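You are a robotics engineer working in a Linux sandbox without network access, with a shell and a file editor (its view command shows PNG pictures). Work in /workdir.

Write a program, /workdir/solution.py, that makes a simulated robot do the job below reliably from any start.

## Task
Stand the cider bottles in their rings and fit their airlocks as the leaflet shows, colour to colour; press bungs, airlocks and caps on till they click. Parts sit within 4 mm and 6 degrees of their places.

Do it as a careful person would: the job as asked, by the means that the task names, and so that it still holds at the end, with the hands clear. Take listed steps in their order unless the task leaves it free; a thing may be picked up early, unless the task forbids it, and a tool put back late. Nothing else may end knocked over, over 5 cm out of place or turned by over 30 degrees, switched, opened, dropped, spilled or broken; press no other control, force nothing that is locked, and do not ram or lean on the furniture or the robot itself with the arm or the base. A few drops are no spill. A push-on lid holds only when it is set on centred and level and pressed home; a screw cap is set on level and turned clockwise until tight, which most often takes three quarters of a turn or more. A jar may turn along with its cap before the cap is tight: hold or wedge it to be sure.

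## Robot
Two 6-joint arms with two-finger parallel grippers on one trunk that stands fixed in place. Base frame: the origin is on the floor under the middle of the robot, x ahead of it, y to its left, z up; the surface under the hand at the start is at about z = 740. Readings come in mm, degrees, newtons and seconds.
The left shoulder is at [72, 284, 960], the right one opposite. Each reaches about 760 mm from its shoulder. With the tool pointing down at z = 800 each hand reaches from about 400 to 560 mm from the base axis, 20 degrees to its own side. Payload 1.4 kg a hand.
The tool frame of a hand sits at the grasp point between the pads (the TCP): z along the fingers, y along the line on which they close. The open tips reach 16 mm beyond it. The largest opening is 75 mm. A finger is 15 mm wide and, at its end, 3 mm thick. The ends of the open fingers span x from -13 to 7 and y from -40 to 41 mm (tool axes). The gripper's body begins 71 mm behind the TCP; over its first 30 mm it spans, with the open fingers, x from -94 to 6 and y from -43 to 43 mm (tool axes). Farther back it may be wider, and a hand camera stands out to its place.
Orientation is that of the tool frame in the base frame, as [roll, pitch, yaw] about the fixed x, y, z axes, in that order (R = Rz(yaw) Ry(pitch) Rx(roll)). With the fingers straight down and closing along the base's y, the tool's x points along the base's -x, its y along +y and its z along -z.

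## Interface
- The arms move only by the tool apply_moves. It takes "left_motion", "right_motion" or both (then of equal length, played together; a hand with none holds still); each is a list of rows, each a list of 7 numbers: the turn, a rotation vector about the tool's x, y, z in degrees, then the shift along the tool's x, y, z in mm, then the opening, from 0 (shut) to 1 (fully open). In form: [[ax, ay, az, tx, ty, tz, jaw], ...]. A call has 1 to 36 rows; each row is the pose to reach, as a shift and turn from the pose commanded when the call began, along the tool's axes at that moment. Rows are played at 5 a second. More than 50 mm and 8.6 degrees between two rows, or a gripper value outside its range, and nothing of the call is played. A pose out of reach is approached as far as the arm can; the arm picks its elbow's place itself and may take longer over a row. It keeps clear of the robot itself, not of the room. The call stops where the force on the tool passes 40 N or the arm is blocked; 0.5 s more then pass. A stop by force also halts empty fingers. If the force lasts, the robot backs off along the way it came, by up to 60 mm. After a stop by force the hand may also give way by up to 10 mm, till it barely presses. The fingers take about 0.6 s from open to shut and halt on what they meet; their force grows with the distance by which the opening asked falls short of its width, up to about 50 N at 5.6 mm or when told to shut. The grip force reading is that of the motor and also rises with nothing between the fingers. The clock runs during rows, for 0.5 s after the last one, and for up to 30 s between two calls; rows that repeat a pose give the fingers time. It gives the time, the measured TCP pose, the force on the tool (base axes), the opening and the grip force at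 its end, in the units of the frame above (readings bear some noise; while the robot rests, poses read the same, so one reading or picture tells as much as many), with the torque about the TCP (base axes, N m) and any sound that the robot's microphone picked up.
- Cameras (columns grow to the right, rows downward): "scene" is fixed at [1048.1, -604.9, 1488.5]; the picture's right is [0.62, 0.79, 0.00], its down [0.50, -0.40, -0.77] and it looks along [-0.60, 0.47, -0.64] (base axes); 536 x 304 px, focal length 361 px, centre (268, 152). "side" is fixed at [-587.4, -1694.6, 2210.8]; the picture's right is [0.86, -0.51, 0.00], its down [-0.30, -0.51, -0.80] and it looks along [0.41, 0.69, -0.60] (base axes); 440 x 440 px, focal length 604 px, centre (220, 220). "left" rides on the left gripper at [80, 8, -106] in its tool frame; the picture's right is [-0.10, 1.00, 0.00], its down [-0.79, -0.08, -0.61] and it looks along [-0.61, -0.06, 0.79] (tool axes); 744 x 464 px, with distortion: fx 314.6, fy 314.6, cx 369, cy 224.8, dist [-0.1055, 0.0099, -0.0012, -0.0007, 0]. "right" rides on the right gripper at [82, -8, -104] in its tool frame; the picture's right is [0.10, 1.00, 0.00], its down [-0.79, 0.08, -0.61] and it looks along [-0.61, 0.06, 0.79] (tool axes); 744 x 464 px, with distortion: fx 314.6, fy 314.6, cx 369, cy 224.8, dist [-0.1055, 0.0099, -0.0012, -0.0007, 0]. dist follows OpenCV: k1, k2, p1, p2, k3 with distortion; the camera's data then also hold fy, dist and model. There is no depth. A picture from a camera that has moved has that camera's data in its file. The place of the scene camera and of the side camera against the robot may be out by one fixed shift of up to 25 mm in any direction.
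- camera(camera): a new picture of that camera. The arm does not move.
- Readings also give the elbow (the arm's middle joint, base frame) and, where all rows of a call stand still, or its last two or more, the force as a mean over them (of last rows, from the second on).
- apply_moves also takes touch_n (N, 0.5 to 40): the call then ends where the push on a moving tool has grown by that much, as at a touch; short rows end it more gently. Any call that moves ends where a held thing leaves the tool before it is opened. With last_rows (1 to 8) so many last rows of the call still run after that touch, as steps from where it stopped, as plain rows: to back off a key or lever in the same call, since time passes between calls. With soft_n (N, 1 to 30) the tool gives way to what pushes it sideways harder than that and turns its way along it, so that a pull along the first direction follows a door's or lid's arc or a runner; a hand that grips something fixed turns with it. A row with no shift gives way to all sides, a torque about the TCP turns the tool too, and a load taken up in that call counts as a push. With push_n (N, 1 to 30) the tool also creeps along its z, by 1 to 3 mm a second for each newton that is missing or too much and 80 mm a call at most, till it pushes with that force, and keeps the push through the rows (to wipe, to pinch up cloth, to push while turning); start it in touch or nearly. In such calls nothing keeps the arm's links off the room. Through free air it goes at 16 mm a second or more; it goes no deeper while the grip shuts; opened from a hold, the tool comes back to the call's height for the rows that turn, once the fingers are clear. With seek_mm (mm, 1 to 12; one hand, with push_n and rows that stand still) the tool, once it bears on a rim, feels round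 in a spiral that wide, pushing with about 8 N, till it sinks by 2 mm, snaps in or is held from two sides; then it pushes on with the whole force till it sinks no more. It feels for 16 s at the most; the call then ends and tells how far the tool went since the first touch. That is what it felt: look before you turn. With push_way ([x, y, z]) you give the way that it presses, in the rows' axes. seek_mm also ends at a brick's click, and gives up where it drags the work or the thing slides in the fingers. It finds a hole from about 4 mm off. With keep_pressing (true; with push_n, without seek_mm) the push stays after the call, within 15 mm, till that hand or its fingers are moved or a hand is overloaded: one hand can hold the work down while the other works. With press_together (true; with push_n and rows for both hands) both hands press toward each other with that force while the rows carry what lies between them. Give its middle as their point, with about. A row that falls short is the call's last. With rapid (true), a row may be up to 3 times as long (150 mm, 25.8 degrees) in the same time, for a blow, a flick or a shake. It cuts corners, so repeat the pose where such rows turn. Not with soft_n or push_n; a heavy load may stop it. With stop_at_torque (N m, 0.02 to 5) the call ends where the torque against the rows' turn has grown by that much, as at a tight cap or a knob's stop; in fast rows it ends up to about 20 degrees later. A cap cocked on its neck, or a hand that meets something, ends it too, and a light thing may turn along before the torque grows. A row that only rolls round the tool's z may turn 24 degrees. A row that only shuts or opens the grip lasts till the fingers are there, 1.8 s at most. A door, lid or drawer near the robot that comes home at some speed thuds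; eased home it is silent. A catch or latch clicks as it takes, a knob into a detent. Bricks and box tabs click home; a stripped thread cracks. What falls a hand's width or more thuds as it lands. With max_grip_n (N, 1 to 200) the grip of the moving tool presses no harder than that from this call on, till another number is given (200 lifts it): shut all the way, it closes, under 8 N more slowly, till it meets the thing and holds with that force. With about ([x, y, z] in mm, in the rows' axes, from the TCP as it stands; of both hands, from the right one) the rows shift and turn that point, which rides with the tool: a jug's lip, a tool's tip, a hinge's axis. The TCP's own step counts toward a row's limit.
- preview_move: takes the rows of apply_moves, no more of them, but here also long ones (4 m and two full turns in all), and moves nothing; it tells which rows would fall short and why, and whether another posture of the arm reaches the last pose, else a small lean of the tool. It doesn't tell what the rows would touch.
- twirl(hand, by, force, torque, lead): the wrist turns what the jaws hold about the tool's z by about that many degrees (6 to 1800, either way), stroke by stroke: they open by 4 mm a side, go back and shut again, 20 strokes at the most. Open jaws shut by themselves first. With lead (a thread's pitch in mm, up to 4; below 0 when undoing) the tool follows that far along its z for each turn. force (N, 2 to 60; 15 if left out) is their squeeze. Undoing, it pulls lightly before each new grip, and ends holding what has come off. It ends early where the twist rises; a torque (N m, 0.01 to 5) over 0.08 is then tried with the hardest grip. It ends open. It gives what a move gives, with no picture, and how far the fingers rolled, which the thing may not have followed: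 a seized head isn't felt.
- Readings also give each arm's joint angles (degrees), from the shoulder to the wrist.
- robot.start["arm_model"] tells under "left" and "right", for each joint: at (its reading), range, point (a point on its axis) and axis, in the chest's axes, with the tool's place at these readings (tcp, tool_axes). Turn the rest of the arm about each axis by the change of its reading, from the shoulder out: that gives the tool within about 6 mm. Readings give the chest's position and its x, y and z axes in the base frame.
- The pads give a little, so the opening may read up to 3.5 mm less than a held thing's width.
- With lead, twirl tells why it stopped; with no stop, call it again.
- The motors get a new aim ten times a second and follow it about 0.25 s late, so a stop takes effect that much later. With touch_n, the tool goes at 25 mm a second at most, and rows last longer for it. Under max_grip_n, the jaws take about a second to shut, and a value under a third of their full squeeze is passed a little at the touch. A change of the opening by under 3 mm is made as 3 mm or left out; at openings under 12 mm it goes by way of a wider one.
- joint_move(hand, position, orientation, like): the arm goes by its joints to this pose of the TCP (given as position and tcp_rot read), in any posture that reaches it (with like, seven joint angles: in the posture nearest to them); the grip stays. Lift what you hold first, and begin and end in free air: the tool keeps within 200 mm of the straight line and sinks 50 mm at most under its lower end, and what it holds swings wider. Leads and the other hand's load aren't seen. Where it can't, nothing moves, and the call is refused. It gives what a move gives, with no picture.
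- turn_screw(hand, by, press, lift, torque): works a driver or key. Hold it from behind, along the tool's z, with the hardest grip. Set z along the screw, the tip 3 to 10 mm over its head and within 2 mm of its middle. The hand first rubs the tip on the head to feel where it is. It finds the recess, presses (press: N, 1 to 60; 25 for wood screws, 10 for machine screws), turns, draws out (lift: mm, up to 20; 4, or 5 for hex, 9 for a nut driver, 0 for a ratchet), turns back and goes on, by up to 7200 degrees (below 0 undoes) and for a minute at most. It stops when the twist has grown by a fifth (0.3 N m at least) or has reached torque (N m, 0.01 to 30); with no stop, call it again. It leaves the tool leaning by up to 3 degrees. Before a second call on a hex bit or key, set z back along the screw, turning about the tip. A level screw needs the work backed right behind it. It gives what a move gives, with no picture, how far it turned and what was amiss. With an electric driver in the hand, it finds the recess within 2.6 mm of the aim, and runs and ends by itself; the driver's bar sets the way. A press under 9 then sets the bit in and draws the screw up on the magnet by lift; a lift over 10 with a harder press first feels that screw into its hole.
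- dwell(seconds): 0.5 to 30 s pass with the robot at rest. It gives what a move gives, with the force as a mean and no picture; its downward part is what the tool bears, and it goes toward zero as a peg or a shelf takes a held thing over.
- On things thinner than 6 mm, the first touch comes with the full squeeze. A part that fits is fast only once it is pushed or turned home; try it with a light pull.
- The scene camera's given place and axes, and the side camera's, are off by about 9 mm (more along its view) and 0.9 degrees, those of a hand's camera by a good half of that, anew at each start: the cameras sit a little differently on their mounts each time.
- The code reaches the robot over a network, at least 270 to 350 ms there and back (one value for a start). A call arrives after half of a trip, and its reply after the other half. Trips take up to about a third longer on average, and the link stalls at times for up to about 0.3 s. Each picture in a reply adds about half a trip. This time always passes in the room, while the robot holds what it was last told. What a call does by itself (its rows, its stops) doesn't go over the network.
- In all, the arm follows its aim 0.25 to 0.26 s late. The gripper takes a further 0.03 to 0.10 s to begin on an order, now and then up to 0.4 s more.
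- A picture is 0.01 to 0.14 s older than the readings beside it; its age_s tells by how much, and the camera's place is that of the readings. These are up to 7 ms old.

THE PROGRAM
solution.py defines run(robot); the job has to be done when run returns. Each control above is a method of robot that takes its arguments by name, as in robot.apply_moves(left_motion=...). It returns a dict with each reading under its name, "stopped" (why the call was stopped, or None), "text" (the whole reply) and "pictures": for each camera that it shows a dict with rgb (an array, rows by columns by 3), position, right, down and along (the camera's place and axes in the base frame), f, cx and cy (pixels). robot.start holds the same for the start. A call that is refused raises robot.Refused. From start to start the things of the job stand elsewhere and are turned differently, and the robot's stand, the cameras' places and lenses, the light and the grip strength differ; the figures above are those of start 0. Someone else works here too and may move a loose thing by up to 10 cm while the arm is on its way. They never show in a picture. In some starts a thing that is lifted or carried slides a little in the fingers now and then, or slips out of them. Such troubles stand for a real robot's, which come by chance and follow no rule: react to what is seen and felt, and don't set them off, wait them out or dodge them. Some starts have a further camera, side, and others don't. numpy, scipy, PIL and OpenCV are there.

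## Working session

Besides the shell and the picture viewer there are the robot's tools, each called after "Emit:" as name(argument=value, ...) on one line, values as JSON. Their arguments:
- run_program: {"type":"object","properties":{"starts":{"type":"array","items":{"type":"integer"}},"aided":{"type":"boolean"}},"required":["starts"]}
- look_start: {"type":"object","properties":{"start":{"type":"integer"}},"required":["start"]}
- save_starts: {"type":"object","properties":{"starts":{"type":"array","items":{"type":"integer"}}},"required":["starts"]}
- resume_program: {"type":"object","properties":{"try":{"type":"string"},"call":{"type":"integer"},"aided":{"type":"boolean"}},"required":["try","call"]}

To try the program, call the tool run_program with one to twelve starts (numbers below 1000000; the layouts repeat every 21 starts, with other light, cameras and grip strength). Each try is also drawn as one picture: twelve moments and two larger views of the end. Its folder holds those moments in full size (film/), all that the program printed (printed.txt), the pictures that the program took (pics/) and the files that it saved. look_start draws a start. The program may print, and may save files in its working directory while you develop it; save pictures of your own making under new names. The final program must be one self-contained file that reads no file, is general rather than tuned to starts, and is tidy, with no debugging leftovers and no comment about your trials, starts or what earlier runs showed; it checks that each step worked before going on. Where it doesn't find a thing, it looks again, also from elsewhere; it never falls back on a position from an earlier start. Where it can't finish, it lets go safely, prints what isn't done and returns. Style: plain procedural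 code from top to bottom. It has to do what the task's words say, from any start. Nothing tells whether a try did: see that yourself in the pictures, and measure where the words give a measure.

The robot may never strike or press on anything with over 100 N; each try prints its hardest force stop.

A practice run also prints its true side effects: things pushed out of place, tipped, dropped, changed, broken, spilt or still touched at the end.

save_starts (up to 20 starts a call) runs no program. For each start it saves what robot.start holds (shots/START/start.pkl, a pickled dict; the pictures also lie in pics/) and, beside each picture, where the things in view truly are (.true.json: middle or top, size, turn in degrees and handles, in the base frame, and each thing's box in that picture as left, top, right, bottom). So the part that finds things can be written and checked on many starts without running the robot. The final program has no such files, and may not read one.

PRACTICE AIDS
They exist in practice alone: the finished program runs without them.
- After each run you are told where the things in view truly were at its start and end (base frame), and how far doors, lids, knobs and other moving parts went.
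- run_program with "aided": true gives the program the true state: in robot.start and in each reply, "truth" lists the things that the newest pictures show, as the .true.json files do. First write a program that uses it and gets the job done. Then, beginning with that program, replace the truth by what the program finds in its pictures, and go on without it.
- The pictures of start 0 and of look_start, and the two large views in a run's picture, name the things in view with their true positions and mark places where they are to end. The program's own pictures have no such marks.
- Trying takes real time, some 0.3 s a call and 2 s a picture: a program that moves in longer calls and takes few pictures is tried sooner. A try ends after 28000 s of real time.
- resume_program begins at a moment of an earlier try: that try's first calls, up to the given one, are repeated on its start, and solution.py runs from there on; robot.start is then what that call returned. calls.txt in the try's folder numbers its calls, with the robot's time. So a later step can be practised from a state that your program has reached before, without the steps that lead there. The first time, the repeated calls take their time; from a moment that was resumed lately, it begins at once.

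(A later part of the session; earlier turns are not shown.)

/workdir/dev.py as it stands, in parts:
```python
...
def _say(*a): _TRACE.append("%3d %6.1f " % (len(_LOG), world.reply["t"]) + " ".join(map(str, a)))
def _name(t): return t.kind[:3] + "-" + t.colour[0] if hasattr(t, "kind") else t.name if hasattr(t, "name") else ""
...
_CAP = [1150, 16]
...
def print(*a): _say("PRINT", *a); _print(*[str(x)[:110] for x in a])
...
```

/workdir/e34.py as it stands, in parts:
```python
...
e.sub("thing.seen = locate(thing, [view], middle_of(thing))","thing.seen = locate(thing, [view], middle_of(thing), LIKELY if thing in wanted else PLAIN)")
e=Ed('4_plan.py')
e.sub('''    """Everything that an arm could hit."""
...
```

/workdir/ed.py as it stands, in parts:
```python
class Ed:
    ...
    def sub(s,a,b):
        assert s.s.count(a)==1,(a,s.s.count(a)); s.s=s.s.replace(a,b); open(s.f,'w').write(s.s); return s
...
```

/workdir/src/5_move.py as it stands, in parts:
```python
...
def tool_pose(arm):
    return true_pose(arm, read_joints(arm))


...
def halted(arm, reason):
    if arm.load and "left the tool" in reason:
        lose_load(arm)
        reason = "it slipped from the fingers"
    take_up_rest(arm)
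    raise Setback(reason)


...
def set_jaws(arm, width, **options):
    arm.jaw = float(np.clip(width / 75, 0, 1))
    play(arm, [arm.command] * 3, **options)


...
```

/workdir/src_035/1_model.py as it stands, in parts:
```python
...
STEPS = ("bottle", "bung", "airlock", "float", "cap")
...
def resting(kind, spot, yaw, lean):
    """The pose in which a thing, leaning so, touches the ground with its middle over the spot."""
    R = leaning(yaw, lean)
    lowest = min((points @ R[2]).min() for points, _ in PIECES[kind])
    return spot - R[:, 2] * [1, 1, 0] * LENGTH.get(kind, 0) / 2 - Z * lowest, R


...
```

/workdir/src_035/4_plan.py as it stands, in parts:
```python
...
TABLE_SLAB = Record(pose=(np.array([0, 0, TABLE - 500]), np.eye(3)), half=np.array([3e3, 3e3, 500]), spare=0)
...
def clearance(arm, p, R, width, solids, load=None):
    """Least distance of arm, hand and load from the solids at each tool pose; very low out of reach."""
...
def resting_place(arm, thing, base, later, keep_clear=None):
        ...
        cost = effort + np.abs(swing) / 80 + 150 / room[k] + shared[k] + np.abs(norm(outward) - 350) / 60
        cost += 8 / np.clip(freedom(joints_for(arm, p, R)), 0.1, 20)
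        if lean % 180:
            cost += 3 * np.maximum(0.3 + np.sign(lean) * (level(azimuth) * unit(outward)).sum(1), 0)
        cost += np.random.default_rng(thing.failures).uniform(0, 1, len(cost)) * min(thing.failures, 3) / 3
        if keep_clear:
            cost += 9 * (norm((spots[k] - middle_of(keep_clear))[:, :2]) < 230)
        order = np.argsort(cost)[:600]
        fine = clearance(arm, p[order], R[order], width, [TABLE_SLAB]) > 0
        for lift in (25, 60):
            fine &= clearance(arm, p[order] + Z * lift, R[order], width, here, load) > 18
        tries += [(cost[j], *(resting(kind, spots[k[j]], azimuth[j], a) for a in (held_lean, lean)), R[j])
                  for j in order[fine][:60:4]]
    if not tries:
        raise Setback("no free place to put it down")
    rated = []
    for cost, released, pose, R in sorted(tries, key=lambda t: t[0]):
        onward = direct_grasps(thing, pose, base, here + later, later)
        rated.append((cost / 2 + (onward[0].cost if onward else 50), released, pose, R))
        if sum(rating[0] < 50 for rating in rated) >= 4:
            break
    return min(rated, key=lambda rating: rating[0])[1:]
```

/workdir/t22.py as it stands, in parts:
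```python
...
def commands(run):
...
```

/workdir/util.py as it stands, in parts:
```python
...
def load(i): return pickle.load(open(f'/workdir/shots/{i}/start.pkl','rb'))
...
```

```bash
cd /workdir && python - <<'E'
from ed import Ed
e=Ed('4_plan.py')
e.sub('''        fine = clearance(arm, p[order], R[order], width, [TABLE_SLAB]) > 0
        for lift in (25, 60):
            fine &= clearance(arm, p[order] + Z * lift, R[order], width, here, load) > 18
        tries += [(cost[j], *(resting(kind, spots[k[j]], azimuth[j], a) for a in (held_lean, lean)), R[j])
                  for j in order[fine][:60:4]]
''','''        over_table = clearance(arm, p[order], R[order], width, [TABLE_SLAB])
        rise = np.clip(0.2 - over_table.max(), 0, 8)  # where the fingertips would reach the table first
        fine = over_table + rise > 0
        for lift in (25, 60):
            fine &= clearance(arm, p[order] + Z * (rise + lift), R[order], width, here, load) > 18
        tries += [(cost[j] + 4 * rise, resting(kind, spots[k[j]] + Z * rise, azimuth[j], held_lean),
                   resting(kind, spots[k[j]], azimuth[j], lean), R[j]) for j in order[fine][:60:4]]
''')
E
cat > stress_drop.py <<'E'
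# ======== practice only: let one part of each kind fall in mid-carry
_rng = None; _due = {}; _count = {}; _flag = [False]
_follow0, _play0 = follow, play
def follow(arm, path):
    global _rng
    if _rng is None:
        _rng = np.random.default_rng(int(abs(arm.errors).sum() * 1e6)); _due.update({k: _rng.integers(1, 4) for k in STEPS})
        if _rng.random() < 0.6: _due["bottle"] = 0
    if arm.load:
        k = arm.load.kind; _count[k] = _count.get(k, 0) + 1
        _flag[0] = _count[k] == _due[k] and int(_rng.integers(1, len(path)))
    try: _follow0(arm, path)
    finally: _flag[0] = False
def play(arm, commands, **o):
    if _flag[0]:
        _flag[0] -= 1
        if not _flag[0]:
            n = int(_rng.integers(1, len(commands))); thing = arm.load
            _play0(arm, commands[:n]); arm.load = None; arm.jaw = min((arm.width + 14) / 75, 1)
            try:
                _play0(arm, (commands[n:] + commands[-1:] * 3)[:3]); _say("STRESS drop", _name(thing), tool_pose(arm)[0].round()); set_jaws(arm, 0)
            finally: arm.load = thing; arm.jaw = 0.0
            halted(arm, "the held thing left the tool")
    _play0(arm, commands, **o)
_CAP[:] = [1500, 30]
E
bash mk.sh stress_drop.py; python -c "
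import random; random.seed(6); s=[random.randrange(1000,40000)*21+l for l in (0,3,5,6,8,10,12,13,15)]; print(s)"
```

```text
[810705, 131883, 688532, 381051, 71681, 21619, 221352, 828148, 668193]
```

Emit:
run_program(starts=[810705,131883,688532,381051,71681,21619,221352,828148,668193], aided=true)

```text
start 810705: the program ran to its end; ended at 1528 s after 841 calls; force stops 0; side effects: none; picture: runs/038_start810705/film.png
truly, at the start (base frame, mm): red trial bottle middle [316.0, 210.0, 812.0], turned -42.0 degrees; airlock float middle [316.0, -224.0, 762.0], turned 169.0 degrees; green trial bottle middle [641.0, -34.0, 812.0], turned 47.0 degrees; airlock float middle [488.0, -501.0, 762.0], turned 174.0 degrees; blue trial bottle middle [628.0, 107.0, 812.0], turned 46.0 degrees; airlock float middle [739.0, -301.0, 762.0], turned -62.0 degrees; red bung middle [262.0, -297.0, 753.0], turned -41.0 degrees; red airlock middle [524.0, -539.0, 757.0], turned 75.0 degrees; red airlock cap middle [336.0, -394.0, 747.0], turned -163.0 degrees; green bung middle [321.0, -492.0, 753.0], turned -78.0 degrees; green airlock middle [522.0, -249.0, 757.0], turned -110.0 degrees; green airlock cap middle [495.0, -595.0, 747.0], turned 54.0 degrees; blue bung middle [532.0, -426.0, 753.0], turned -126.0 degrees; blue airlock middle [599.0, -146.0, 757.0], turned -10.0 degrees; blue airlock cap middle [463.0, -331.0, 747.0], turned 29.0 degrees; airlock rack middle [610.0, -350.0, 755.0], turned -90.0 degrees
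truly, at the end (base frame, mm): red trial bottle middle [499.0, 50.0, 832.0], turned -67.0 degrees; airlock float middle [501.0, -49.0, 959.0], turned -165.0 degrees; green trial bottle middle [499.0, -50.0, 832.0], turned 52.0 degrees; airlock float middle [704.0, -153.0, 751.0], turned -148.0 degrees; blue trial bottle middle [501.0, -149.0, 832.0], turned 29.0 degrees; airlock float middle [496.0, 49.0, 959.0], turned 45.0 degrees; red bung middle [499.0, 50.0, 906.0], turned -99.0 degrees; red airlock middle [499.0, 50.0, 944.0], turned -6.0 degrees; red airlock cap middle [336.0, -394.0, 747.0], turned -163.0 degrees; green bung middle [499.0, -50.0, 906.0], turned -12.0 degrees; green airlock middle [499.0, -50.0, 944.0], turned 85.0 degrees; green airlock cap middle [495.0, -595.0, 747.0], turned 54.0 degrees; blue bung middle [501.0, -149.0, 906.0], turned -94.0 degrees; blue airlock middle [501.0, -149.0, 944.0], turned 108.0 degrees; blue airlock cap middle [463.0, -331.0, 747.0], turned 29.0 degrees
red bung: it slipped from the fingers
red bung: it is not where it was
red bung: it is not where it was
red bung: it does not go in
blue airlock: it slipped from the fingers
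blue airlock: it has moved
white float: it slipped from the fingers
white float: no hand can get at it
white float: no hand can get at it
white float: no hand can get at it
white float: no hand can get at it
white float: no hand can get at it
white float: no hand can get at it
white float: no hand can get at it
white float: no hand can get at it
white float: no hand can get at it
white float: no hand can get at it
Not fitted: red cap, green cap, blue cap, white float
calls 841 pics 211 t 1528 cpu 119

start 131883: the program ran to its end; ended at 2517 s after 1500 calls; force stops 0; side effects: none; picture: runs/038_start131883/film.png
truly, at the start (base frame, mm): red trial bottle middle [318.0, 293.0, 812.0], turned 141.0 degrees; airlock float middle [376.0, -337.0, 762.0], turned -30.0 degrees; green trial bottle middle [598.0, 430.0, 812.0], turned -20.0 degrees; airlock float middle [379.0, 189.0, 762.0], turned -4.0 degrees; blue trial bottle middle [440.0, 383.0, 812.0], turned 132.0 degrees; airlock float middle [368.0, -383.0, 762.0], turned 164.0 degrees; red bung middle [713.0, -319.0, 753.0], turned -15.0 degrees; red airlock middle [475.0, -441.0, 757.0], turned -128.0 degrees; red airlock cap middle [547.0, -342.0, 747.0], turned -136.0 degrees; green bung middle [625.0, -393.0, 753.0], turned 76.0 degrees; green airlock middle [637.0, 56.0, 757.0], turned 70.0 degrees; green airlock cap middle [314.0, -169.0, 747.0], turned -105.0 degrees; blue bung middle [369.0, -33.0, 753.0], turned -147.0 degrees; blue airlock middle [707.0, -170.0, 757.0], turned -88.0 degrees; blue airlock cap middle [666.0, -63.0, 747.0], turned -104.0 degrees
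truly, at the end (base frame, mm): red trial bottle middle [499.0, 200.0, 832.0], turned 150.0 degrees; airlock float middle [496.0, -2.0, 959.0], turned -19.0 degrees; green trial bottle middle [498.0, 100.0, 832.0], turned -59.0 degrees; airlock float middle [501.0, 199.0, 959.0], turned 40.0 degrees; blue trial bottle middle [498.0, -1.0, 832.0], turned 85.0 degrees; airlock float middle [495.0, 98.0, 959.0], turned -156.0 degrees; red bung middle [499.0, 200.0, 906.0], turned 57.0 degrees; red airlock middle [499.0, 200.0, 944.0], turned 158.0 degrees; red airlock cap middle [410.0, 360.0, 747.0], turned -139.0 degrees; green bung middle [498.0, 100.0, 906.0], turned 128.0 degrees; green airlock middle [498.0, 100.0, 944.0], turned 138.0 degrees; green airlock cap middle [498.0, 100.0, 983.0], turned -63.0 degrees; blue bung middle [498.0, -1.0, 906.0], turned -135.0 degrees; blue airlock middle [498.0, -1.0, 944.0], turned 30.0 degrees; blue airlock cap middle [498.0, -1.0, 983.0], turned -89.0 degrees
green bung: it slipped from the fingers
blue airlock: it slipped from the fingers
white float: it slipped from the fingers
red cap: it slipped from the fingers
red cap: it does not go in
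red cap: it does not go in
red cap: it does not go in
red cap: it does not go in
red cap: it does not go in
red cap: it does not go in
DEV CAP
calls 1500 pics 291 t 2517 cpu 185

start 688532: the program ran to its end; ended at 185 s after 66 calls; force stops 0; side effects: none; picture: runs/038_start688532/film.png
truly, at the start (base frame, mm): red trial bottle middle [421.0, 658.0, 812.0], turned 15.0 degrees; airlock float middle [536.0, 342.0, 762.0], turned -152.0 degrees; green trial bottle middle [555.0, 433.0, 812.0], turned -175.0 degrees; airlock float middle [721.0, -133.0, 762.0], turned -161.0 degrees; blue trial bottle middle [439.0, 491.0, 812.0], turned 1.0 degrees; airlock float middle [300.0, 118.0, 762.0], turned 156.0 degrees; red bung middle [735.0, -84.0, 753.0], turned -80.0 degrees; red airlock middle [620.0, -95.0, 757.0], turned 9.0 degrees; red airlock cap middle [559.0, -305.0, 747.0], turned -27.0 degrees; green bung middle [500.0, -180.0, 753.0], turned 57.0 degrees; green airlock middle [531.0, 110.0, 757.0], turned -131.0 degrees; green airlock cap middle [413.0, -134.0, 747.0], turned 85.0 degrees; blue bung middle [324.0, -59.0, 753.0], turned -131.0 degrees; blue airlock middle [639.0, 232.0, 757.0], turned 22.0 degrees; blue airlock cap middle [271.0, -152.0, 747.0], turned 92.0 degrees
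truly, at the end (base frame, mm): red trial bottle middle [421.0, 658.0, 812.0], turned 15.0 degrees; airlock float middle [536.0, 342.0, 762.0], turned -152.0 degrees; green trial bottle middle [555.0, 433.0, 812.0], turned -175.0 degrees; airlock float middle [721.0, -133.0, 762.0], turned -161.0 degrees; blue trial bottle middle [439.0, 491.0, 812.0], turned 1.0 degrees; airlock float middle [300.0, 118.0, 762.0], turned 156.0 degrees; red bung middle [735.0, -84.0, 753.0], turned -80.0 degrees; red airlock middle [620.0, -95.0, 757.0], turned 9.0 degrees; red airlock cap middle [559.0, -305.0, 747.0], turned -27.0 degrees; green bung middle [500.0, -180.0, 753.0], turned 57.0 degrees; green airlock middle [531.0, 110.0, 757.0], turned -131.0 degrees; green airlock cap middle [413.0, -134.0, 747.0], turned 85.0 degrees; blue bung middle [324.0, -59.0, 753.0], turned -131.0 degrees; blue airlock middle [639.0, 232.0, 757.0], turned 22.0 degrees; blue airlock cap middle [271.0, -152.0, 747.0], turned 92.0 degrees
Stopped: the three rings are not found
Not fitted: red bottle, green bottle, blue bottle, red bung, green bung, blue bung, red cap, green cap, blue c
calls 66 pics 32 t 185 cpu 68

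start 381051: the program ran to its end; ended at 2367 s after 1351 calls; force stops 0; side effects: none; picture: runs/038_start381051/film.png
truly, at the start (base frame, mm): red trial bottle middle [300.0, 390.0, 812.0], turned -46.0 degrees; airlock float middle [599.0, 64.0, 762.0], turned -158.0 degrees; green trial bottle middle [401.0, 257.0, 812.0], turned 152.0 degrees; airlock float middle [691.0, -13.0, 762.0], turned 84.0 degrees; blue trial bottle middle [698.0, 323.0, 812.0], turned 107.0 degrees; airlock float middle [610.0, -109.0, 762.0], turned 139.0 degrees; red bung middle [452.0, -256.0, 753.0], turned -89.0 degrees; red airlock middle [652.0, -178.0, 757.0], turned -95.0 degrees; red airlock cap middle [518.0, -227.0, 747.0], turned -147.0 degrees; green bung middle [556.0, -467.0, 753.0], turned -137.0 degrees; green airlock middle [502.0, -369.0, 757.0], turned 85.0 degrees; green airlock cap middle [460.0, -497.0, 747.0], turned 53.0 degrees; blue bung middle [442.0, -347.0, 753.0], turned -4.0 degrees; blue airlock middle [689.0, -285.0, 757.0], turned -83.0 degrees; blue airlock cap middle [299.0, -242.0, 747.0], turned 108.0 degrees; airlock rack middle [598.0, -297.0, 755.0], turned -90.0 degrees
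truly, at the end (base frame, mm): red trial bottle middle [500.0, 99.0, 832.0], turned -112.0 degrees; airlock float middle [599.0, 64.0, 762.0], turned -158.0 degrees; green trial bottle middle [500.0, -2.0, 832.0], turned 124.0 degrees; airlock float middle [348.0, 123.0, 762.0], turned 178.0 degrees; blue trial bottle middle [500.0, -102.0, 832.0], turned 63.0 degrees; airlock float middle [610.0, -109.0, 762.0], turned 139.0 degrees; red bung middle [500.0, 99.0, 906.0], turned -54.0 degrees; red airlock middle [652.0, -178.0, 757.0], turned -95.0 degrees; red airlock cap middle [518.0, -227.0, 747.0], turned -147.0 degrees; green bung middle [500.0, -2.0, 906.0], turned -79.0 degrees; green airlock middle [502.0, -369.0, 757.0], turned 85.0 degrees; green airlock cap middle [460.0, -497.0, 747.0], turned 53.0 degrees; blue bung middle [393.0, -401.0, 753.0], turned -6.0 degrees; blue airlock middle [689.0, -285.0, 757.0], turned -83.0 degrees; blue airlock cap middle [299.0, -242.0, 747.0], turned 108.0 degrees
white float: the fingers missed it
white float: it has moved
blue bung: it slipped from the fingers
blue bung: the fingers missed it
blue bung: the fingers missed it
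blue bung: stopped in row 1 (right hand): the held thing left the tool; the commanded pose is now the measured
blue bung: the fingers missed it
blue bung: the fingers missed it
blue bung: stopped in row 1 (right hand): the held thing left the tool; the commanded pose is now the measured
blue bung: the fingers missed it
blue bung: the fingers missed it
Not fitted: blue bung, red cap, green cap, blue cap, red airlock, green airlock, blue airlock, white float, wh
calls 1351 pics 348 t 2367 cpu 246

start 71681: the program ran to its end; ended at 1589 s after 822 calls; force stops 0; side effects: none; picture: runs/038_start71681/film.png
truly, at the start (base frame, mm): red trial bottle middle [348.0, 626.0, 812.0], turned 42.0 degrees; airlock float middle [365.0, -272.0, 762.0], turned -139.0 degrees; green trial bottle middle [353.0, 196.0, 812.0], turned 69.0 degrees; airlock float middle [689.0, 47.0, 762.0], turned -157.0 degrees; blue trial bottle middle [405.0, 333.0, 812.0], turned -5.0 degrees; airlock float middle [488.0, -81.0, 762.0], turned 90.0 degrees; red bung middle [570.0, -301.0, 753.0], turned 9.0 degrees; red airlock middle [659.0, 167.0, 757.0], turned 130.0 degrees; red airlock cap middle [385.0, -124.0, 747.0], turned -171.0 degrees; green bung middle [670.0, -42.0, 753.0], turned 92.0 degrees; green airlock middle [685.0, -281.0, 757.0], turned -129.0 degrees; green airlock cap middle [413.0, -38.0, 747.0], turned 127.0 degrees; blue bung middle [703.0, -166.0, 753.0], turned -35.0 degrees; blue airlock middle [504.0, -159.0, 757.0], turned -33.0 degrees; blue airlock cap middle [637.0, -328.0, 747.0], turned 175.0 degrees; airlock rack middle [580.0, -92.0, 755.0], turned -104.0 degrees
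truly, at the end (base frame, mm): red trial bottle middle [500.0, 299.0, 832.0], turned 22.0 degrees; airlock float middle [499.0, 99.0, 959.0], turned -104.0 degrees; green trial bottle middle [499.0, 200.0, 832.0], turned 76.0 degrees; airlock float middle [501.0, 199.0, 959.0], turned -34.0 degrees; blue trial bottle middle [501.0, 98.0, 832.0], turned -35.0 degrees; airlock float middle [500.0, 299.0, 959.0], turned 133.0 degrees; red bung middle [500.0, 299.0, 906.0], turned -111.0 degrees; red airlock middle [500.0, 299.0, 944.0], turned 119.0 degrees; red airlock cap middle [500.0, 299.0, 983.0], turned -111.0 degrees; green bung middle [499.0, 200.0, 906.0], turned 97.0 degrees; green airlock middle [499.0, 200.0, 944.0], turned -177.0 degrees; green airlock cap middle [499.0, 200.0, 983.0], turned 159.0 degrees; blue bung middle [501.0, 98.0, 906.0], turned -16.0 degrees; blue airlock middle [501.0, 98.0, 944.0], turned 172.0 degrees; blue airlock cap middle [501.0, 98.0, 983.0], turned -141.0 degrees
red bung: it slipped from the fingers
red bung: it lies badly in the fingers
red airlock: it slipped from the fingers
white float: it slipped from the fingers
red cap: it slipped from the fingers
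All three bottles are fitted.
calls 822 pics 187 t 1589 cpu 117

start 21619: the program ran to its end; ended at 1492 s after 757 calls; force stops 0; side effects: none; picture: runs/038_start21619/film.png
truly, at the start (base frame, mm): red trial bottle middle [333.0, 676.0, 812.0], turned -108.0 degrees; airlock float middle [332.0, 320.0, 762.0], turned 8.0 degrees; green trial bottle middle [521.0, 682.0, 812.0], turned 90.0 degrees; airlock float middle [273.0, 175.0, 762.0], turned -177.0 degrees; blue trial bottle middle [623.0, 442.0, 812.0], turned 102.0 degrees; airlock float middle [583.0, 215.0, 762.0], turned -74.0 degrees; red bung middle [652.0, -16.0, 753.0], turned 48.0 degrees; red airlock middle [629.0, 103.0, 757.0], turned -27.0 degrees; red airlock cap middle [356.0, 122.0, 747.0], turned 38.0 degrees; green bung middle [629.0, 162.0, 753.0], turned -30.0 degrees; green airlock middle [557.0, 361.0, 757.0], turned -39.0 degrees; green airlock cap middle [249.0, -48.0, 747.0], turned 126.0 degrees; blue bung middle [366.0, -181.0, 753.0], turned -82.0 degrees; blue airlock middle [526.0, 173.0, 757.0], turned -76.0 degrees; blue airlock cap middle [474.0, -177.0, 747.0], turned 94.0 degrees; airlock rack middle [560.0, 50.0, 755.0], turned -90.0 degrees
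truly, at the end (base frame, mm): red trial bottle middle [450.0, 448.0, 832.0], turned -142.0 degrees; airlock float middle [446.0, 351.0, 959.0], turned 1.0 degrees; green trial bottle middle [448.0, 350.0, 832.0], turned 55.0 degrees; airlock float middle [450.0, 250.0, 959.0], turned -123.0 degrees; blue trial bottle middle [451.0, 250.0, 832.0], turned 81.0 degrees; airlock float middle [449.0, 448.0, 959.0], turned -73.0 degrees; red bung middle [450.0, 448.0, 906.0], turned 95.0 degrees; red airlock middle [450.0, 448.0, 944.0], turned -72.0 degrees; red airlock cap middle [450.0, 448.0, 983.0], turned 91.0 degrees; green bung middle [448.0, 350.0, 906.0], turned -146.0 degrees; green airlock middle [448.0, 350.0, 944.0], turned 59.0 degrees; green airlock cap middle [448.0, 350.0, 983.0], turned -159.0 degrees; blue bung middle [451.0, 250.0, 906.0], turned -25.0 degrees; blue airlock middle [451.0, 250.0, 944.0], turned -85.0 degrees; blue airlock cap middle [451.0, 250.0, 983.0], turned 137.0 degrees
green bung: it slipped from the fingers
green bung: it slipped from the fingers
red airlock: it slipped from the fingers
white float: it slipped from the fingers
green cap: it slipped from the fingers
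All three bottles are fitted.
calls 757 pics 176 t 1491 cpu 114

start 221352: the program ran to its end; ended at 1702 s after 815 calls; force stops 0; side effects: none; picture: runs/038_start221352/film.png
truly, at the start (base frame, mm): red trial bottle middle [574.0, 340.0, 812.0], turned 86.0 degrees; airlock float middle [717.0, -146.0, 762.0], turned 38.0 degrees; green trial bottle middle [366.0, 151.0, 812.0], turned -94.0 degrees; airlock float middle [294.0, -199.0, 762.0], turned -13.0 degrees; blue trial bottle middle [342.0, 282.0, 812.0], turned -137.0 degrees; airlock float middle [463.0, -109.0, 762.0], turned -97.0 degrees; red bung middle [544.0, -436.0, 753.0], turned -117.0 degrees; red airlock middle [570.0, -104.0, 757.0], turned -97.0 degrees; red airlock cap middle [445.0, -227.0, 747.0], turned 168.0 degrees; green bung middle [764.0, -349.0, 753.0], turned -106.0 degrees; green airlock middle [726.0, -391.0, 757.0], turned 14.0 degrees; green airlock cap middle [627.0, -37.0, 747.0], turned 1.0 degrees; blue bung middle [487.0, -367.0, 753.0], turned -8.0 degrees; blue airlock middle [621.0, 68.0, 757.0], turned 118.0 degrees; blue airlock cap middle [387.0, -125.0, 747.0], turned -24.0 degrees; airlock rack middle [589.0, -213.0, 755.0], turned -89.0 degrees
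truly, at the end (base frame, mm): red trial bottle middle [499.0, 199.0, 832.0], turned 63.0 degrees; airlock float middle [499.0, 99.0, 959.0], turned 87.0 degrees; green trial bottle middle [501.0, 100.0, 832.0], turned -92.0 degrees; airlock float middle [501.0, -1.0, 959.0], turned 13.0 degrees; blue trial bottle middle [499.0, 0.0, 832.0], turned -178.0 degrees; airlock float middle [502.0, 200.0, 959.0], turned -54.0 degrees; red bung middle [499.0, 199.0, 906.0], turned 99.0 degrees; red airlock middle [499.0, 199.0, 944.0], turned -180.0 degrees; red airlock cap middle [499.0, 199.0, 983.0], turned -150.0 degrees; green bung middle [501.0, 100.0, 906.0], turned -61.0 degrees; green airlock middle [501.0, 100.0, 944.0], turned 95.0 degrees; green airlock cap middle [501.0, 100.0, 983.0], turned 8.0 degrees; blue bung middle [499.0, 0.0, 906.0], turned 35.0 degrees; blue airlock middle [499.0, 0.0, 944.0], turned -31.0 degrees; blue airlock cap middle [499.0, 0.0, 983.0], turned -26.0 degrees
red bung: it slipped from the fingers
red bung: it lies badly in the fingers
blue airlock: it slipped from the fingers
red airlock: it has moved
white float: it slipped from the fingers
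blue cap: it slipped from the fingers
All three bottles are fitted.
calls 815 pics 181 t 1702 cpu 132

start 828148: the program ran to its end; ended at 2432 s after 1500 calls; force stops 0; side effects: none; picture: runs/038_start828148/film.png
truly, at the start (base frame, mm): red trial bottle middle [390.0, 376.0, 812.0], turned -118.0 degrees; airlock float middle [707.0, -4.0, 762.0], turned -167.0 degrees; green trial bottle middle [745.0, 402.0, 812.0], turned -91.0 degrees; airlock float middle [593.0, 29.0, 762.0], turned 72.0 degrees; blue trial bottle middle [653.0, 155.0, 812.0], turned -23.0 degrees; airlock float middle [541.0, -466.0, 762.0], turned 99.0 degrees; red bung middle [312.0, -196.0, 753.0], turned -140.0 degrees; red airlock middle [461.0, -353.0, 757.0], turned 8.0 degrees; red airlock cap middle [393.0, -135.0, 747.0], turned 20.0 degrees; green bung middle [458.0, -161.0, 753.0], turned -125.0 degrees; green airlock middle [689.0, -276.0, 757.0], turned -145.0 degrees; green airlock cap middle [389.0, -361.0, 747.0], turned -111.0 degrees; blue bung middle [491.0, -293.0, 753.0], turned 2.0 degrees; blue airlock middle [703.0, -186.0, 757.0], turned 23.0 degrees; blue airlock cap middle [324.0, -2.0, 747.0], turned 42.0 degrees
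truly, at the end (base frame, mm): red trial bottle middle [500.0, 198.0, 832.0], turned -145.0 degrees; airlock float middle [707.0, -4.0, 762.0], turned -167.0 degrees; green trial bottle middle [499.0, 99.0, 832.0], turned -125.0 degrees; airlock float middle [593.0, 29.0, 762.0], turned 72.0 degrees; blue trial bottle middle [500.0, 0.0, 832.0], turned -44.0 degrees; airlock float middle [541.0, -466.0, 762.0], turned 99.0 degrees; red bung middle [407.0, 380.0, 753.0], turned 80.0 degrees; red airlock middle [461.0, -353.0, 757.0], turned 8.0 degrees; red airlock cap middle [393.0, -135.0, 747.0], turned 20.0 degrees; green bung middle [499.0, 99.0, 906.0], turned -97.0 degrees; green airlock middle [689.0, -276.0, 757.0], turned -145.0 degrees; green airlock cap middle [389.0, -361.0, 747.0], turned -111.0 degrees; blue bung middle [500.0, 0.0, 906.0], turned 41.0 degrees; blue airlock middle [703.0, -186.0, 757.0], turned 23.0 degrees; blue airlock cap middle [324.0, -2.0, 747.0], turned 42.0 degrees
red bung: it slipped from the fingers
DEV CAP
calls 1500 pics 361 t 2432 cpu 251

start 668193: the program ran to its end; ended at 1591 s after 791 calls; force stops 3, the hardest at 44 N; side effects: cider cap red is still touched; picture: runs/038_start668193/film.png
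truly, at the start (base frame, mm): red trial bottle middle [386.0, 257.0, 812.0], turned -85.0 degrees; airlock float middle [710.0, -216.0, 762.0], turned -72.0 degrees; green trial bottle middle [644.0, -39.0, 812.0], turned -142.0 degrees; airlock float middle [437.0, -245.0, 762.0], turned -77.0 degrees; blue trial bottle middle [624.0, 81.0, 812.0], turned -90.0 degrees; airlock float middle [697.0, -117.0, 762.0], turned -122.0 degrees; red bung middle [720.0, -417.0, 753.0], turned -53.0 degrees; red airlock middle [590.0, -154.0, 757.0], turned -4.0 degrees; red airlock cap middle [329.0, -166.0, 747.0], turned -23.0 degrees; green bung middle [652.0, -175.0, 753.0], turned -172.0 degrees; green airlock middle [536.0, -448.0, 757.0], turned 6.0 degrees; green airlock cap middle [492.0, -462.0, 747.0], turned -111.0 degrees; blue bung middle [418.0, -416.0, 753.0], turned -42.0 degrees; blue airlock middle [415.0, -548.0, 757.0], turned 32.0 degrees; blue airlock cap middle [379.0, -92.0, 747.0], turned -53.0 degrees
truly, at the end (base frame, mm): red trial bottle middle [280.0, 219.0, 773.0], turned -75.0 degrees; airlock float middle [502.0, -52.0, 959.0], turned 105.0 degrees; green trial bottle middle [500.0, -51.0, 832.0], turned -136.0 degrees; airlock float middle [499.0, -151.0, 959.0], turned -65.0 degrees; blue trial bottle middle [499.0, -152.0, 832.0], turned -95.0 degrees; airlock float middle [403.0, 252.0, 770.0], turned -75.0 degrees; red bung middle [352.0, 238.0, 773.0], turned 106.0 degrees; red airlock middle [388.0, 248.0, 773.0], turned -75.0 degrees; red airlock cap middle [271.0, 445.0, 1080.0], turned -164.0 degrees; green bung middle [500.0, -51.0, 906.0], turned -165.0 degrees; green airlock middle [500.0, -51.0, 944.0], turned -94.0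 degrees; green airlock cap middle [500.0, -51.0, 983.0], turned -60.0 degrees; blue bung middle [499.0, -152.0, 906.0], turned -13.0 degrees; blue airlock middle [499.0, -152.0, 944.0], turned -152.0 degrees; blue airlock cap middle [499.0, -152.0, 983.0], turned -67.0 degrees
blue bung: it slipped from the fingers
red airlock: it is not where it was
red airlock: it slipped from the fingers
white float: it slipped from the fingers
red cap: it slipped from the fingers
red cap: it sits askew
red cap: its bottle is not seen
red cap: stopped in row 10 (left hand): the force on the tool passed its limit at 40 N (the readings are from 
red cap: stopped in row 9 (left hand): the force on the tool passed its limit at 41 N (the readings are from a
red cap: the arm is off its course
red cap: it is not where it was
red cap: it is not where it was
red cap: it is not where it was
red cap: it is not where it was
red cap: its bottle is not seen
red cap: stopped in row 1 (left hand): the force on the tool passed its limit at 44 N (the readings are from a
Not fitted: red cap
calls 791 pics 195 t 1591 cpu 136
```

```bash
cd /workdir && cat ps.py | head -20; ls runs/038_start688532/pics | head -8; python ps.py 038_start688532 0 70 3 0.45; cat runs/038_start688532/printed.txt | cut -c1-400
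```

```text
"""ps.py RUN from to [step] [scale]: sheet of a run's own pictures (turned upright)"""
import sys,glob,cv2,util,numpy as np
run,a,b=sys.argv[1],int(sys.argv[2]),int(sys.argv[3]); step=int(sys.argv[4]) if len(sys.argv)>4 else 1; s=float(sys.argv[5]) if len(sys.argv)>5 else .3
F=[f for f in sorted(glob.glob(f'runs/{run}/pics/*.png'),key=lambda f:int(f.split('/')[-1].split('_')[0])) if a<=int(f.split('/')[-1].split('_')[0])<=b][::step]
ims=[cv2.resize(cv2.imread(f)[::-1,::-1,::-1],None,fx=s,fy=s,interpolation=cv2.INTER_AREA) for f in F]
util.sheet(ims,'view/a.png',int(1800/(744*s)),[f.split('/')[-1][:5] for f in F]); print(len(F))
000_left.json
000_left.png
000_right.json
000_right.png
000_scene.json
000_scene.png
000_side.json
000_side.png
10
Stopped: the three rings are not found
Not fitted: red bottle, green bottle, blue bottle, red bung, green bung, blue bung, red cap, green cap, blue c
calls 66 pics 32 t 185 cpu 68
```

```bash
cd /workdir && sed -n 1,394p src/2_see.py
```

```text
# ---------------------------------------------------------------- the filter

def new_world(robot):
    """Set up both arms and all things of the job, none of them found yet."""
    world.robot, world.clicks, world.leaflet, world.table = robot, 0, None, None
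    world.arms = [Record(name=name, base=np.array([60, side * 300, 960.0]), side=side, slot=k * ERRORS,
                         errors=ERROR_MEAN.copy(), last_q=None, trim=np.zeros(6), jaw=1.0, load=None, burden=0.0,
                         parked=False)
                  for k, (name, side) in enumerate((("left", 1), ("right", -1)))]
    names = [(kind, colour) for kind in ("ring", "bottle", "bung", "cap", "airlock") for colour in COLOURS]
    names += [("rack", "yellow")] + [("float", "white")] * 3
    world.things = [Record(kind=kind, colour=colour, slot=2 * ERRORS + 6 * k, pose=None, holder=None, squash=0.0,
                           stack=[kind], seat=None, fitted=False, failures=0, laid_ready=False, seen=None,
                           last_seen=None, lost=False, ends_known=True, safe_at=0 * X, nudge=0.0)
                    for k, (kind, colour) in enumerate(names)]
    world.cov = np.zeros((2 * ERRORS + 6 * len(names),) * 2)
    take_readings(robot.start)
    for arm in world.arms:
        root = np.eye(ERRORS)
        root[FOOT, OFFSET][:3] = -jacobian(arm, HOME, forward(arm, HOME)[0])[:3]
        own = slice(arm.slot, arm.slot + ERRORS)
        world.cov[own, own] = root * ERROR_SIGMA ** 2 @ root.T
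        arm.command = read_joints(arm)
        arm.mount = compose(invert(arm.reading), given_pose(robot.start["pictures"][arm.name]))


def the(kind, colour):
    return next(t for t in world.things if t.kind == kind and t.colour == colour)


def slots(thing):
    return slice(thing.slot, thing.slot + 6)


def assume(thing, pose, sigma, holder=None):
    """Forget what was known of a thing's pose and start from this one."""
    thing.pose, thing.holder = pose, holder
    world.cov[slots(thing), :] = world.cov[:, slots(thing)] = 0
    loosen(thing, sigma)


def loosen(thing, sigma):
    """Allow that a thing has shifted and turned: about the TCP if held, about its middle if it lies."""
    root = np.eye(6)
    if thing.holder or not is_standing(thing.pose):
        root[:3, 3:] = np.radians(np.cross(np.eye(3), thing.pose[0] - (0 if thing.holder else middle_of(thing))).T)
    world.cov[slots(thing), slots(thing)] += root * np.square(sigma, dtype=float) @ root.T


def let_play(arm, q):
    """Joint play is forgotten as the joints travel."""
    if arm.last_q is not None:
        keep = np.exp(-np.abs(q - arm.last_q).max() / 25 - 0.1)
        play = np.arange(ERRORS)[PLAY] + arm.slot
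        arm.errors[PLAY] *= keep
        world.cov[play, :] *= keep
        world.cov[:, play] *= keep
        world.cov[play, play] += (1 - keep ** 2) * ERROR_SIGMA[PLAY] ** 2
    arm.last_q = q


def sensitivity(view, thing, pose):
    """How the thing's pose against the camera, and the edge bias, depend on the filter's state."""
    A = np.zeros((11, len(world.cov)))
    own = A[:, view.arm.slot:view.arm.slot + ERRORS]
    R = view.tool[1]
    own[:3, MOUNT] = np.hstack([-R, -np.radians(np.cross(R.T, pose[0] - view.camera[0]).T)])
    own[3:6, MOUNT] = np.hstack([0 * R, -R])
    own[6, BIAS] = 1
    if thing.holder:
        A[:6, slots(thing)] = np.kron(np.eye(2), R)
    else:
        own[:6, OFFSET] = own[:6, PLAY] = -jacobian(view.arm, view.q, pose[0])
        own[:6, SAG] = own[:6, OFFSET] * weight_torques(view.arm, view.q)
        own[:6, FOOT] = -np.eye(6)
        own[:3, FOOT][:, 3:] = -np.radians(np.cross(np.eye(3), pose[0] - view.arm.base).T)
        A[:6, slots(thing)] = np.eye(6)
    return A


def correct(step):
    for arm in world.arms:
        arm.errors += step[arm.slot:arm.slot + ERRORS]
    for thing in world.things:
        if thing.pose:
            thing.pose = moved(thing.pose, step[slots(thing)])


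def moved(pose, twist):
    return pose[0] + twist[:3], turn(twist[3:6]) @ pose[1]


def absorb(view, match):
    """Take a match into the filter."""
    gain = world.cov @ match.A.T
    correct(gain @ match.pull)
    world.cov -= gain @ match.weight @ gain.T
    world.cov = (world.cov + world.cov.T) / 2
    place_camera(view)


# ---------------------------------------------------------------- pictures

FAR = 60000  # the distance noted at pixels that show no known thing


def take_readings(reply):
    for arm in world.arms:
        roll, pitch, yaw = reply[arm.name + "_tcp_rot"]
        arm.reading = np.array(reply[arm.name + "_position"], float), turn(Z * yaw) @ turn(Y * pitch) @ turn(X * roll)
        arm.width = reply[arm.name + "_gripper_width"]


def read_joints(arm):
    return inverse(arm, *arm.reading)


def given_pose(picture):
    u, _, vt = np.linalg.svd(np.array([picture["right"], picture["down"], picture["along"]], float).T)
    return np.array(picture["position"], float), u @ vt


def packed(field):
    """A field of values from -1 to 1 as bytes."""
    return np.clip(128.5 + 128 * field, 0, 255).astype(np.uint8)


def unpacked(values):
    return values.astype(np.float32) / 128 - 1


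def make_view(arm, picture):
    """A picture with its camera and its colour fields; the camera's given place renews the arm's reading."""
    arm.reading = compose(given_pose(picture), invert(arm.mount))
    rgb = cv2.GaussianBlur(picture["rgb"].astype(np.float32), (0, 0), 0.6)
    view = Record(arm=arm, lens=dict(picture, rgb=None), rgb=np.rint(rgb).astype(np.uint8), q=read_joints(arm),
                  width=arm.width)
    r, g, b = cv2.split(cv2.GaussianBlur(rgb, (0, 0), 0.6))
    scale = np.maximum(np.maximum(r, g), b) + 20
    tints = {"red": r - g - 1.2 * np.maximum(g - b, 0), "green": g - np.maximum(r, b),
             "blue": b - np.maximum(r, 0.5 * (r + g)), "yellow": g - b - np.maximum(r - g, 0)}
    view.tints = {colour: packed(tint / scale - np.median((tint / scale)[:200:4, ::4]))
                  for colour, tint in tints.items()}
    view.tints["dark"] = packed(1 - np.log(scale) / 3)
    place_camera(view)
    return view


def place_camera(view):
    view.tool = true_pose(view.arm, view.q)
    view.camera = compose(view.tool, moved(view.arm.mount, view.arm.errors[MOUNT]))


def project(view, points):
    local = (points - view.camera[0]) @ view.camera[1]
    depth = np.maximum(local[..., 2], 1)
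    x, y = local[..., 0] / depth, local[..., 1] / depth
    k1, k2, p1, p2, k3 = view.lens["dist"]
    r2 = np.minimum(x * x + y * y, 4)
    gain = 1 + r2 * (k1 + r2 * (k2 + r2 * k3))
    u = x * gain + 2 * p1 * x * y + p2 * (r2 + 2 * x * x)
    v = y * gain + 2 * p2 * x * y + p1 * (r2 + 2 * y * y)
    return np.stack([view.lens["f"] * u + view.lens["cx"], view.lens["fy"] * v + view.lens["cy"]], -1)


def cast(view, pixels, height):
    """The points at this height that these pixels show."""
    lens = view.lens
    K = np.array([[lens["f"], 0, lens["cx"]], [0, lens["fy"], lens["cy"]], [0, 0, 1]])
    flat = cv2.undistortPoints(np.reshape(pixels, (-1, 1, 2)).astype(float), K, np.array(lens["dist"], float))[:, 0]
    rays = np.c_[flat, np.ones(len(flat))] @ view.camera[1].T
    return view.camera[0] + rays * ((height - view.camera[0][2]) / np.minimum(rays[:, 2:], -1e-3))


def sample(image, pixels):
    grid = pixels.reshape(len(pixels), -1, 2).astype(np.float32)
    values = cv2.remap(image, grid, None, cv2.INTER_LINEAR, borderMode=cv2.BORDER_REPLICATE)
    return values.reshape(pixels.shape[:-1] + image.shape[2:]).astype(np.float32)


def lookup(mask, pixels):
    u, v = np.rint(pixels).astype(int).T
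    return mask[np.clip(v, 0, mask.shape[0] - 1), np.clip(u, 0, mask.shape[1] - 1)]


def in_front(view, points):
    return ((points - view.camera[0]) @ view.camera[1][:, 2]).min() > 10


def rim(view, points):
    """Points every few pixels round a convex piece's silhouette, and the way the silhouette runs."""
    local = (points - view.camera[0]) @ view.camera[1]
    flat = (local[:, :2] / np.maximum(local[:, 2:], 10) * view.lens["f"]).astype(np.float32)
    corners = cv2.convexHull(flat, returnPoints=False).ravel()
    corners = np.r_[corners, corners[0]]
    lengths = norm(np.diff(flat[corners], axis=0)) + 1e-6
    marks = np.r_[0, np.cumsum(lengths)]
    at = np.linspace(0, marks[-1], int(np.clip(marks[-1] / 3, 12, 90)), endpoint=False) + 1e-7
    k = np.searchsorted(marks, at) - 1
    runs = np.diff(points[corners], axis=0)[k]
    return points[corners][k] + runs * ((at - marks[k]) / lengths[k])[:, None], unit(runs)


def paint(mask, view, points, value):
    cv2.fillPoly(mask, [np.clip(project(view, points) * 8, -3e4, 3e4).astype(np.int32)], value, shift=3)


def pose_in(view, thing):
    return compose(view.tool, thing.pose) if thing.holder else thing.pose


def pieces_of(thing, pose):
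    """The convex pieces of a thing and of what is fitted to it; a held one is squashed between the jaws."""
    parts = [(kind, SEAT[kind] if k else 0) for k, kind in enumerate(thing.stack) if k == 0 or kind != "float"]
    R = pose[1] @ (np.eye(3) - thing.squash * np.outer(*thing.pose[1][[1, 1]])) if thing.holder else pose[1]
    return [(pose[0] + (points + Z * height) @ R.T, coloured)
            for kind, height in parts for points, coloured in PIECES[kind]]


def paint_thing(mask, view, thing):
    for points, _ in pieces_of(thing, pose_in(view, thing)):
        paint(mask, view, rim(view, points)[0], 1)


def mark_hidden(view):
    """Note what the palm hides, what the whole hand hides, and the foremost thing and colour at each pixel."""
    mask = np.ones(view.rgb.shape[:2], np.uint8)
    mask[1:-1, 1:-1] = 0
    grow = np.ones((9, 9), np.uint8)
    paint(mask, view, rim(view, view.tool[0] + PALM @ view.tool[1].T)[0], 1)
    view.behind_palm = cv2.dilate(mask, grow)
    for side in (1, -1):
        paint(mask, view, rim(view, view.tool[0] + finger(FINGER_BODY, view.width, side) @ view.tool[1].T)[0], 1)
    if view.arm.load:
        paint_thing(mask, view, view.arm.load)
    view.behind_hand = cv2.dilate(mask, grow)
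    view.nearest, view.owner, view.hue = np.full(mask.shape, FAR, np.uint16), np.zeros_like(mask), np.zeros_like(mask)
    pieces = [(FAR if thing.kind == "ring" else norm(points.mean(0) - view.camera[0]), points, coloured, thing)
              for thing in world.things if thing.pose and not thing.holder
              for points, coloured in pieces_of(thing, thing.pose)]
    for distance, points, coloured, thing in sorted(pieces, key=lambda piece: -piece[0]):
        if in_front(view, points):
            points = rim(view, points)[0]
            paint(view.nearest, view, points, distance)
            paint(view.owner, view, points, thing.slot)
            paint(view.hue, view, points, coloured * HUES.index(thing.colour))
    for thing in world.things:
        if thing.pose and thing.kind in ("ring", "rack") and view.camera[0][2] < TABLE + 250:
            mark_top(view, thing)


def mark_top(view, thing):
    """Note how far off the top of a low, wide thing is at each pixel: it hides what lies beyond."""
    points = pieces_of(thing, thing.pose)[-1][0]
    top = points[points[:, 2] > points[:, 2].max() - 5]
    top = np.linspace(top, np.roll(top, 1, 0), 12).reshape(-1, 3) if thing.kind == "rack" else top
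    top = top[(top - view.camera[0]) @ view.camera[1][:, 2] > 10]
    if len(top) > 3:
        region = np.zeros_like(view.owner)
        paint(region, view, rim(view, top)[0], 1)
        rows, columns = np.nonzero(cv2.dilate(region, np.ones((5, 5)))[::2, ::2])
        if len(rows):
            depth = np.full(region[::2, ::2].shape, FAR, np.float32)
            depth[rows, columns] = norm(cast(view, 2 * np.c_[columns, rows], top[:, 2].mean()) - view.camera[0])
            depth = cv2.resize(depth, region.shape[::-1], interpolation=cv2.INTER_NEAREST) + 4
            front = depth < view.nearest
            view.nearest[front], view.owner[front] = depth[front], thing.slot


def normals_at(view, points, runs):
    pixels = project(view, points)
    tangents = unit(project(view, points + 0.05 * runs) - pixels)
    return pixels, np.c_[tangents[:, 1], -tangents[:, 0]]


def outline(view, thing, pose, glare=False):
    """The visible border of a thing's colour: points, pixels, outward normals, share in view, and a mask."""
    if thing.kind == "fingers":
        at = np.r_[np.linspace(0.2, 0.9, 8), 1.4, 1.6, 2.5, 2.5, np.linspace(3.15, 3.85, 8), np.linspace(4.2, 4.8, 6)]
        k = at.astype(int)
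        runs = np.diff(FINGER_EDGE, axis=0)[k]
        edge = FINGER_EDGE[k] + runs * (at - k)[:, None]
        points = pose[0] + np.vstack([finger(edge, view.width, side) for side in (1, -1)]) @ pose[1].T
        runs = np.vstack([runs, runs * [-1, 1, -1]]) @ pose[1].T
        return Record(points=points, share=1.0, **dict(zip(("pixels", "normals"), normals_at(view, points, runs))))
    pieces = sorted(pieces_of(thing, pose), key=lambda piece: -norm(piece[0].mean(0) - view.camera[0]))
    if glare:
        pieces.append((pieces_of(thing, pose)[-1][0][-36:], False))
    ids, rims = np.zeros(view.rgb.shape[:2], np.uint8), []
    for k, (points, coloured) in enumerate(pieces, 1):
        points, runs = rim(view, points)
        paint(ids, view, points, k)
        rims.append((points, runs, np.full(len(points), k)))
    points, runs, own = map(np.concatenate, zip(*rims))
    pixels, normals = normals_at(view, points, runs)
    coloured = np.array([False] + [piece[1] for piece in pieces])
    inside, outside = lookup(ids, pixels - 1.5 * normals), lookup(ids, pixels + 2 * normals)
    border = (inside == own) & (outside < own) & (coloured[own] != coloured[outside])
    shown = border & (lookup(view.behind_palm if thing.holder else view.behind_hand, pixels) == 0)
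    covered = lookup(view.nearest, pixels) < norm(points - view.camera[0]) + 3
    shown &= ~covered | (lookup(view.owner, pixels) == thing.slot)
    normals[~coloured[own]] *= -1
    beside = pixels + 2.5 * normals
    shown &= (lookup(view.hue, beside) != HUES.index(thing.colour)) | (lookup(view.owner, beside) == thing.slot)
    return Record(points=points[shown], pixels=pixels[shown], normals=normals[shown],
                  share=shown.sum() / max(border.sum(), len(own) * 0.25), ids=ids, coloured=coloured)


def contrast(view, colour, inner, outer):
    """0 to 1: how much these pairs of pixels look like the inside and the outside of a thing."""
    if colour == "white":
        a, b = sample(view.rgb, inner), sample(view.rgb, outer)
        pale = np.clip((a.min(-1) / (a.max(-1) + 1) - 0.5) * 10, 0, 1)
        return pale * np.clip((norm(a - b) / (norm(b) + 60) - 0.015) / 0.06, 0, 1)
    a, b = (unpacked(sample(view.tints[colour], pixels)) for pixels in (inner, outer))
    step = (a - b) / (0.15 + 0.3 * np.maximum(b, 0))
    return np.clip(step * (2 if colour == "yellow" else 1), 0, 1)


def best_shift(view, colour, line, reach):
    """The shift of an outline, within so many pixels, that lays it best on edges of this colour."""
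    steps = np.linspace(-reach, reach, 2 * int(min(reach / 1.5, 20) + 1) + 1)
    shifts = np.stack(np.meshgrid(steps, steps), -1).reshape(-1, 2)
    every = len(line.pixels) // 50 + 1
    pixels, normals = line.pixels[::every] + shifts[:, None], line.normals[::every] * max(2, reach / 15)
    scores = contrast(view, colour, pixels - normals, pixels + normals).mean(1) - 0.03 * norm(shifts) / reach
    return shifts[scores.argmax()], scores.max()


def edge_offsets(view, colour, line, span):
    """For each outline point, how far along its normal the edge lies, and whether there is one."""
    at = np.arange(-span - 2, span + 2.01, 0.5)
    pixels = line.pixels[:, None] + at[:, None] * line.normals[:, None]
    rgb = sample(view.rgb, pixels)
    gate = contrast(view, colour, pixels[:, :-8], pixels[:, 8:])
    strength = gate * norm(rgb[:, 2:-6] - rgb[:, 6:-2]) / (1 + (at[4:-4] / span) ** 2)
    k, rows = strength.argmax(1), np.arange(len(rgb))
    window = rgb[rows[:, None], k[:, None] + np.arange(9)]
    slope = np.maximum((np.diff(window, axis=1) * (window[:, -1] - window[:, 0])[:, None]).sum(-1), 0) ** 2 + 1e-6
    offsets = at[k + 4] + (slope * np.arange(-1.75, 2, 0.5)).sum(1) / slope.sum(1)
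    return offsets, (gate[rows, k] > 0.45) & (np.abs(offsets) < span)


def fit(view, thing, reach=None):
    """Match a thing to a picture; seen at a glancing angle, the top of a bung or cap may be white with glare."""
    match, pose = fit_outline(view, thing, reach), pose_in(view, thing)
    if thing.kind in ("bung", "cap") and not (match and match.score > 0.9):
        if 0 < pose[1][:, 2] @ unit(view.camera[0] - compose(pose, (Z * LENGTH[thing.kind], np.eye(3)))[0]) < 0.55:
            matches = filter(None, (match, fit_outline(view, thing, reach, glare=True)))
            return max(matches, key=lambda m: m.score, default=None)
    return match


def fit_outline(view, thing, reach, glare=False):
    """Fit a thing's outline to the picture, starting from and held by what the filter knows.

    The unknowns are its shift and turn, the edge bias, this outline's own shift and bias, and its squash.
    """
    start = pose_in(view, thing)
    line = outline(view, thing, start, glare)
    if len(line.points) < 10 or line.share < 0.25:
        return None
    A = sensitivity(view, thing, start)
    scale = view.lens["f"] / norm(line.points.mean(0) - view.camera[0])
    give = 0.3 * thing.squash if thing.holder else 0
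    own = np.array([0.25, 0.25, 0.2 + 0.12 * scale]) + scale * {"ring": 1.0, "rack": 0.5}.get(thing.kind, 0)
    prior = A @ world.cov @ A.T + np.diag(np.r_[np.zeros(7), own, give] ** 2)
    bias, jaws = view.arm.errors[BIAS], view.tool[1][:, 1]
    twist, pose = np.zeros(11), start
    for span in (None, 4, 2.5, 2):
        slope = np.stack([((project(view, line.points + 0.05 * axis) - line.pixels) * line.normals).sum(1) / 0.05
                          for axis in (X, Y, Z)], 1)
        ones, spokes = np.ones(len(slope)), line.points - pose[0]
        squeeze = (spokes @ jaws) * (slope @ jaws)
        J = np.c_[slope, np.radians(np.cross(spokes, slope)), ones, line.normals, ones, squeeze]
        if span is None:
            reach = reach or np.clip(3.5 * np.sqrt(np.percentile(((J @ prior) * J).sum(1), 80)), 3, 70)
            shift, quality = best_shift(view, thing.colour, line, reach)
            if quality < 0.3:
                return None
            misses, weights = line.normals @ shift, ones / 4
        else:
            offsets, found = edge_offsets(view, thing.colour, line, span + (span == 4) * min(reach / 8, 3))
            misses = offsets - bias - J[:, 6:] @ twist[6:]
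            weights = found / 0.25 * min(1, 60 / len(ones))
        target, trust = misses + J @ twist, weights
        for _ in range(4):
            info = J.T @ (J * trust[:, None])
            ease = np.linalg.inv(np.eye(11) + info @ prior)
            pull = ease @ (J.T @ (trust * target))
            misses = target - J @ prior @ pull
            trust = weights / (1 + (misses / ((span or 4) * 0.3)) ** 2)
```

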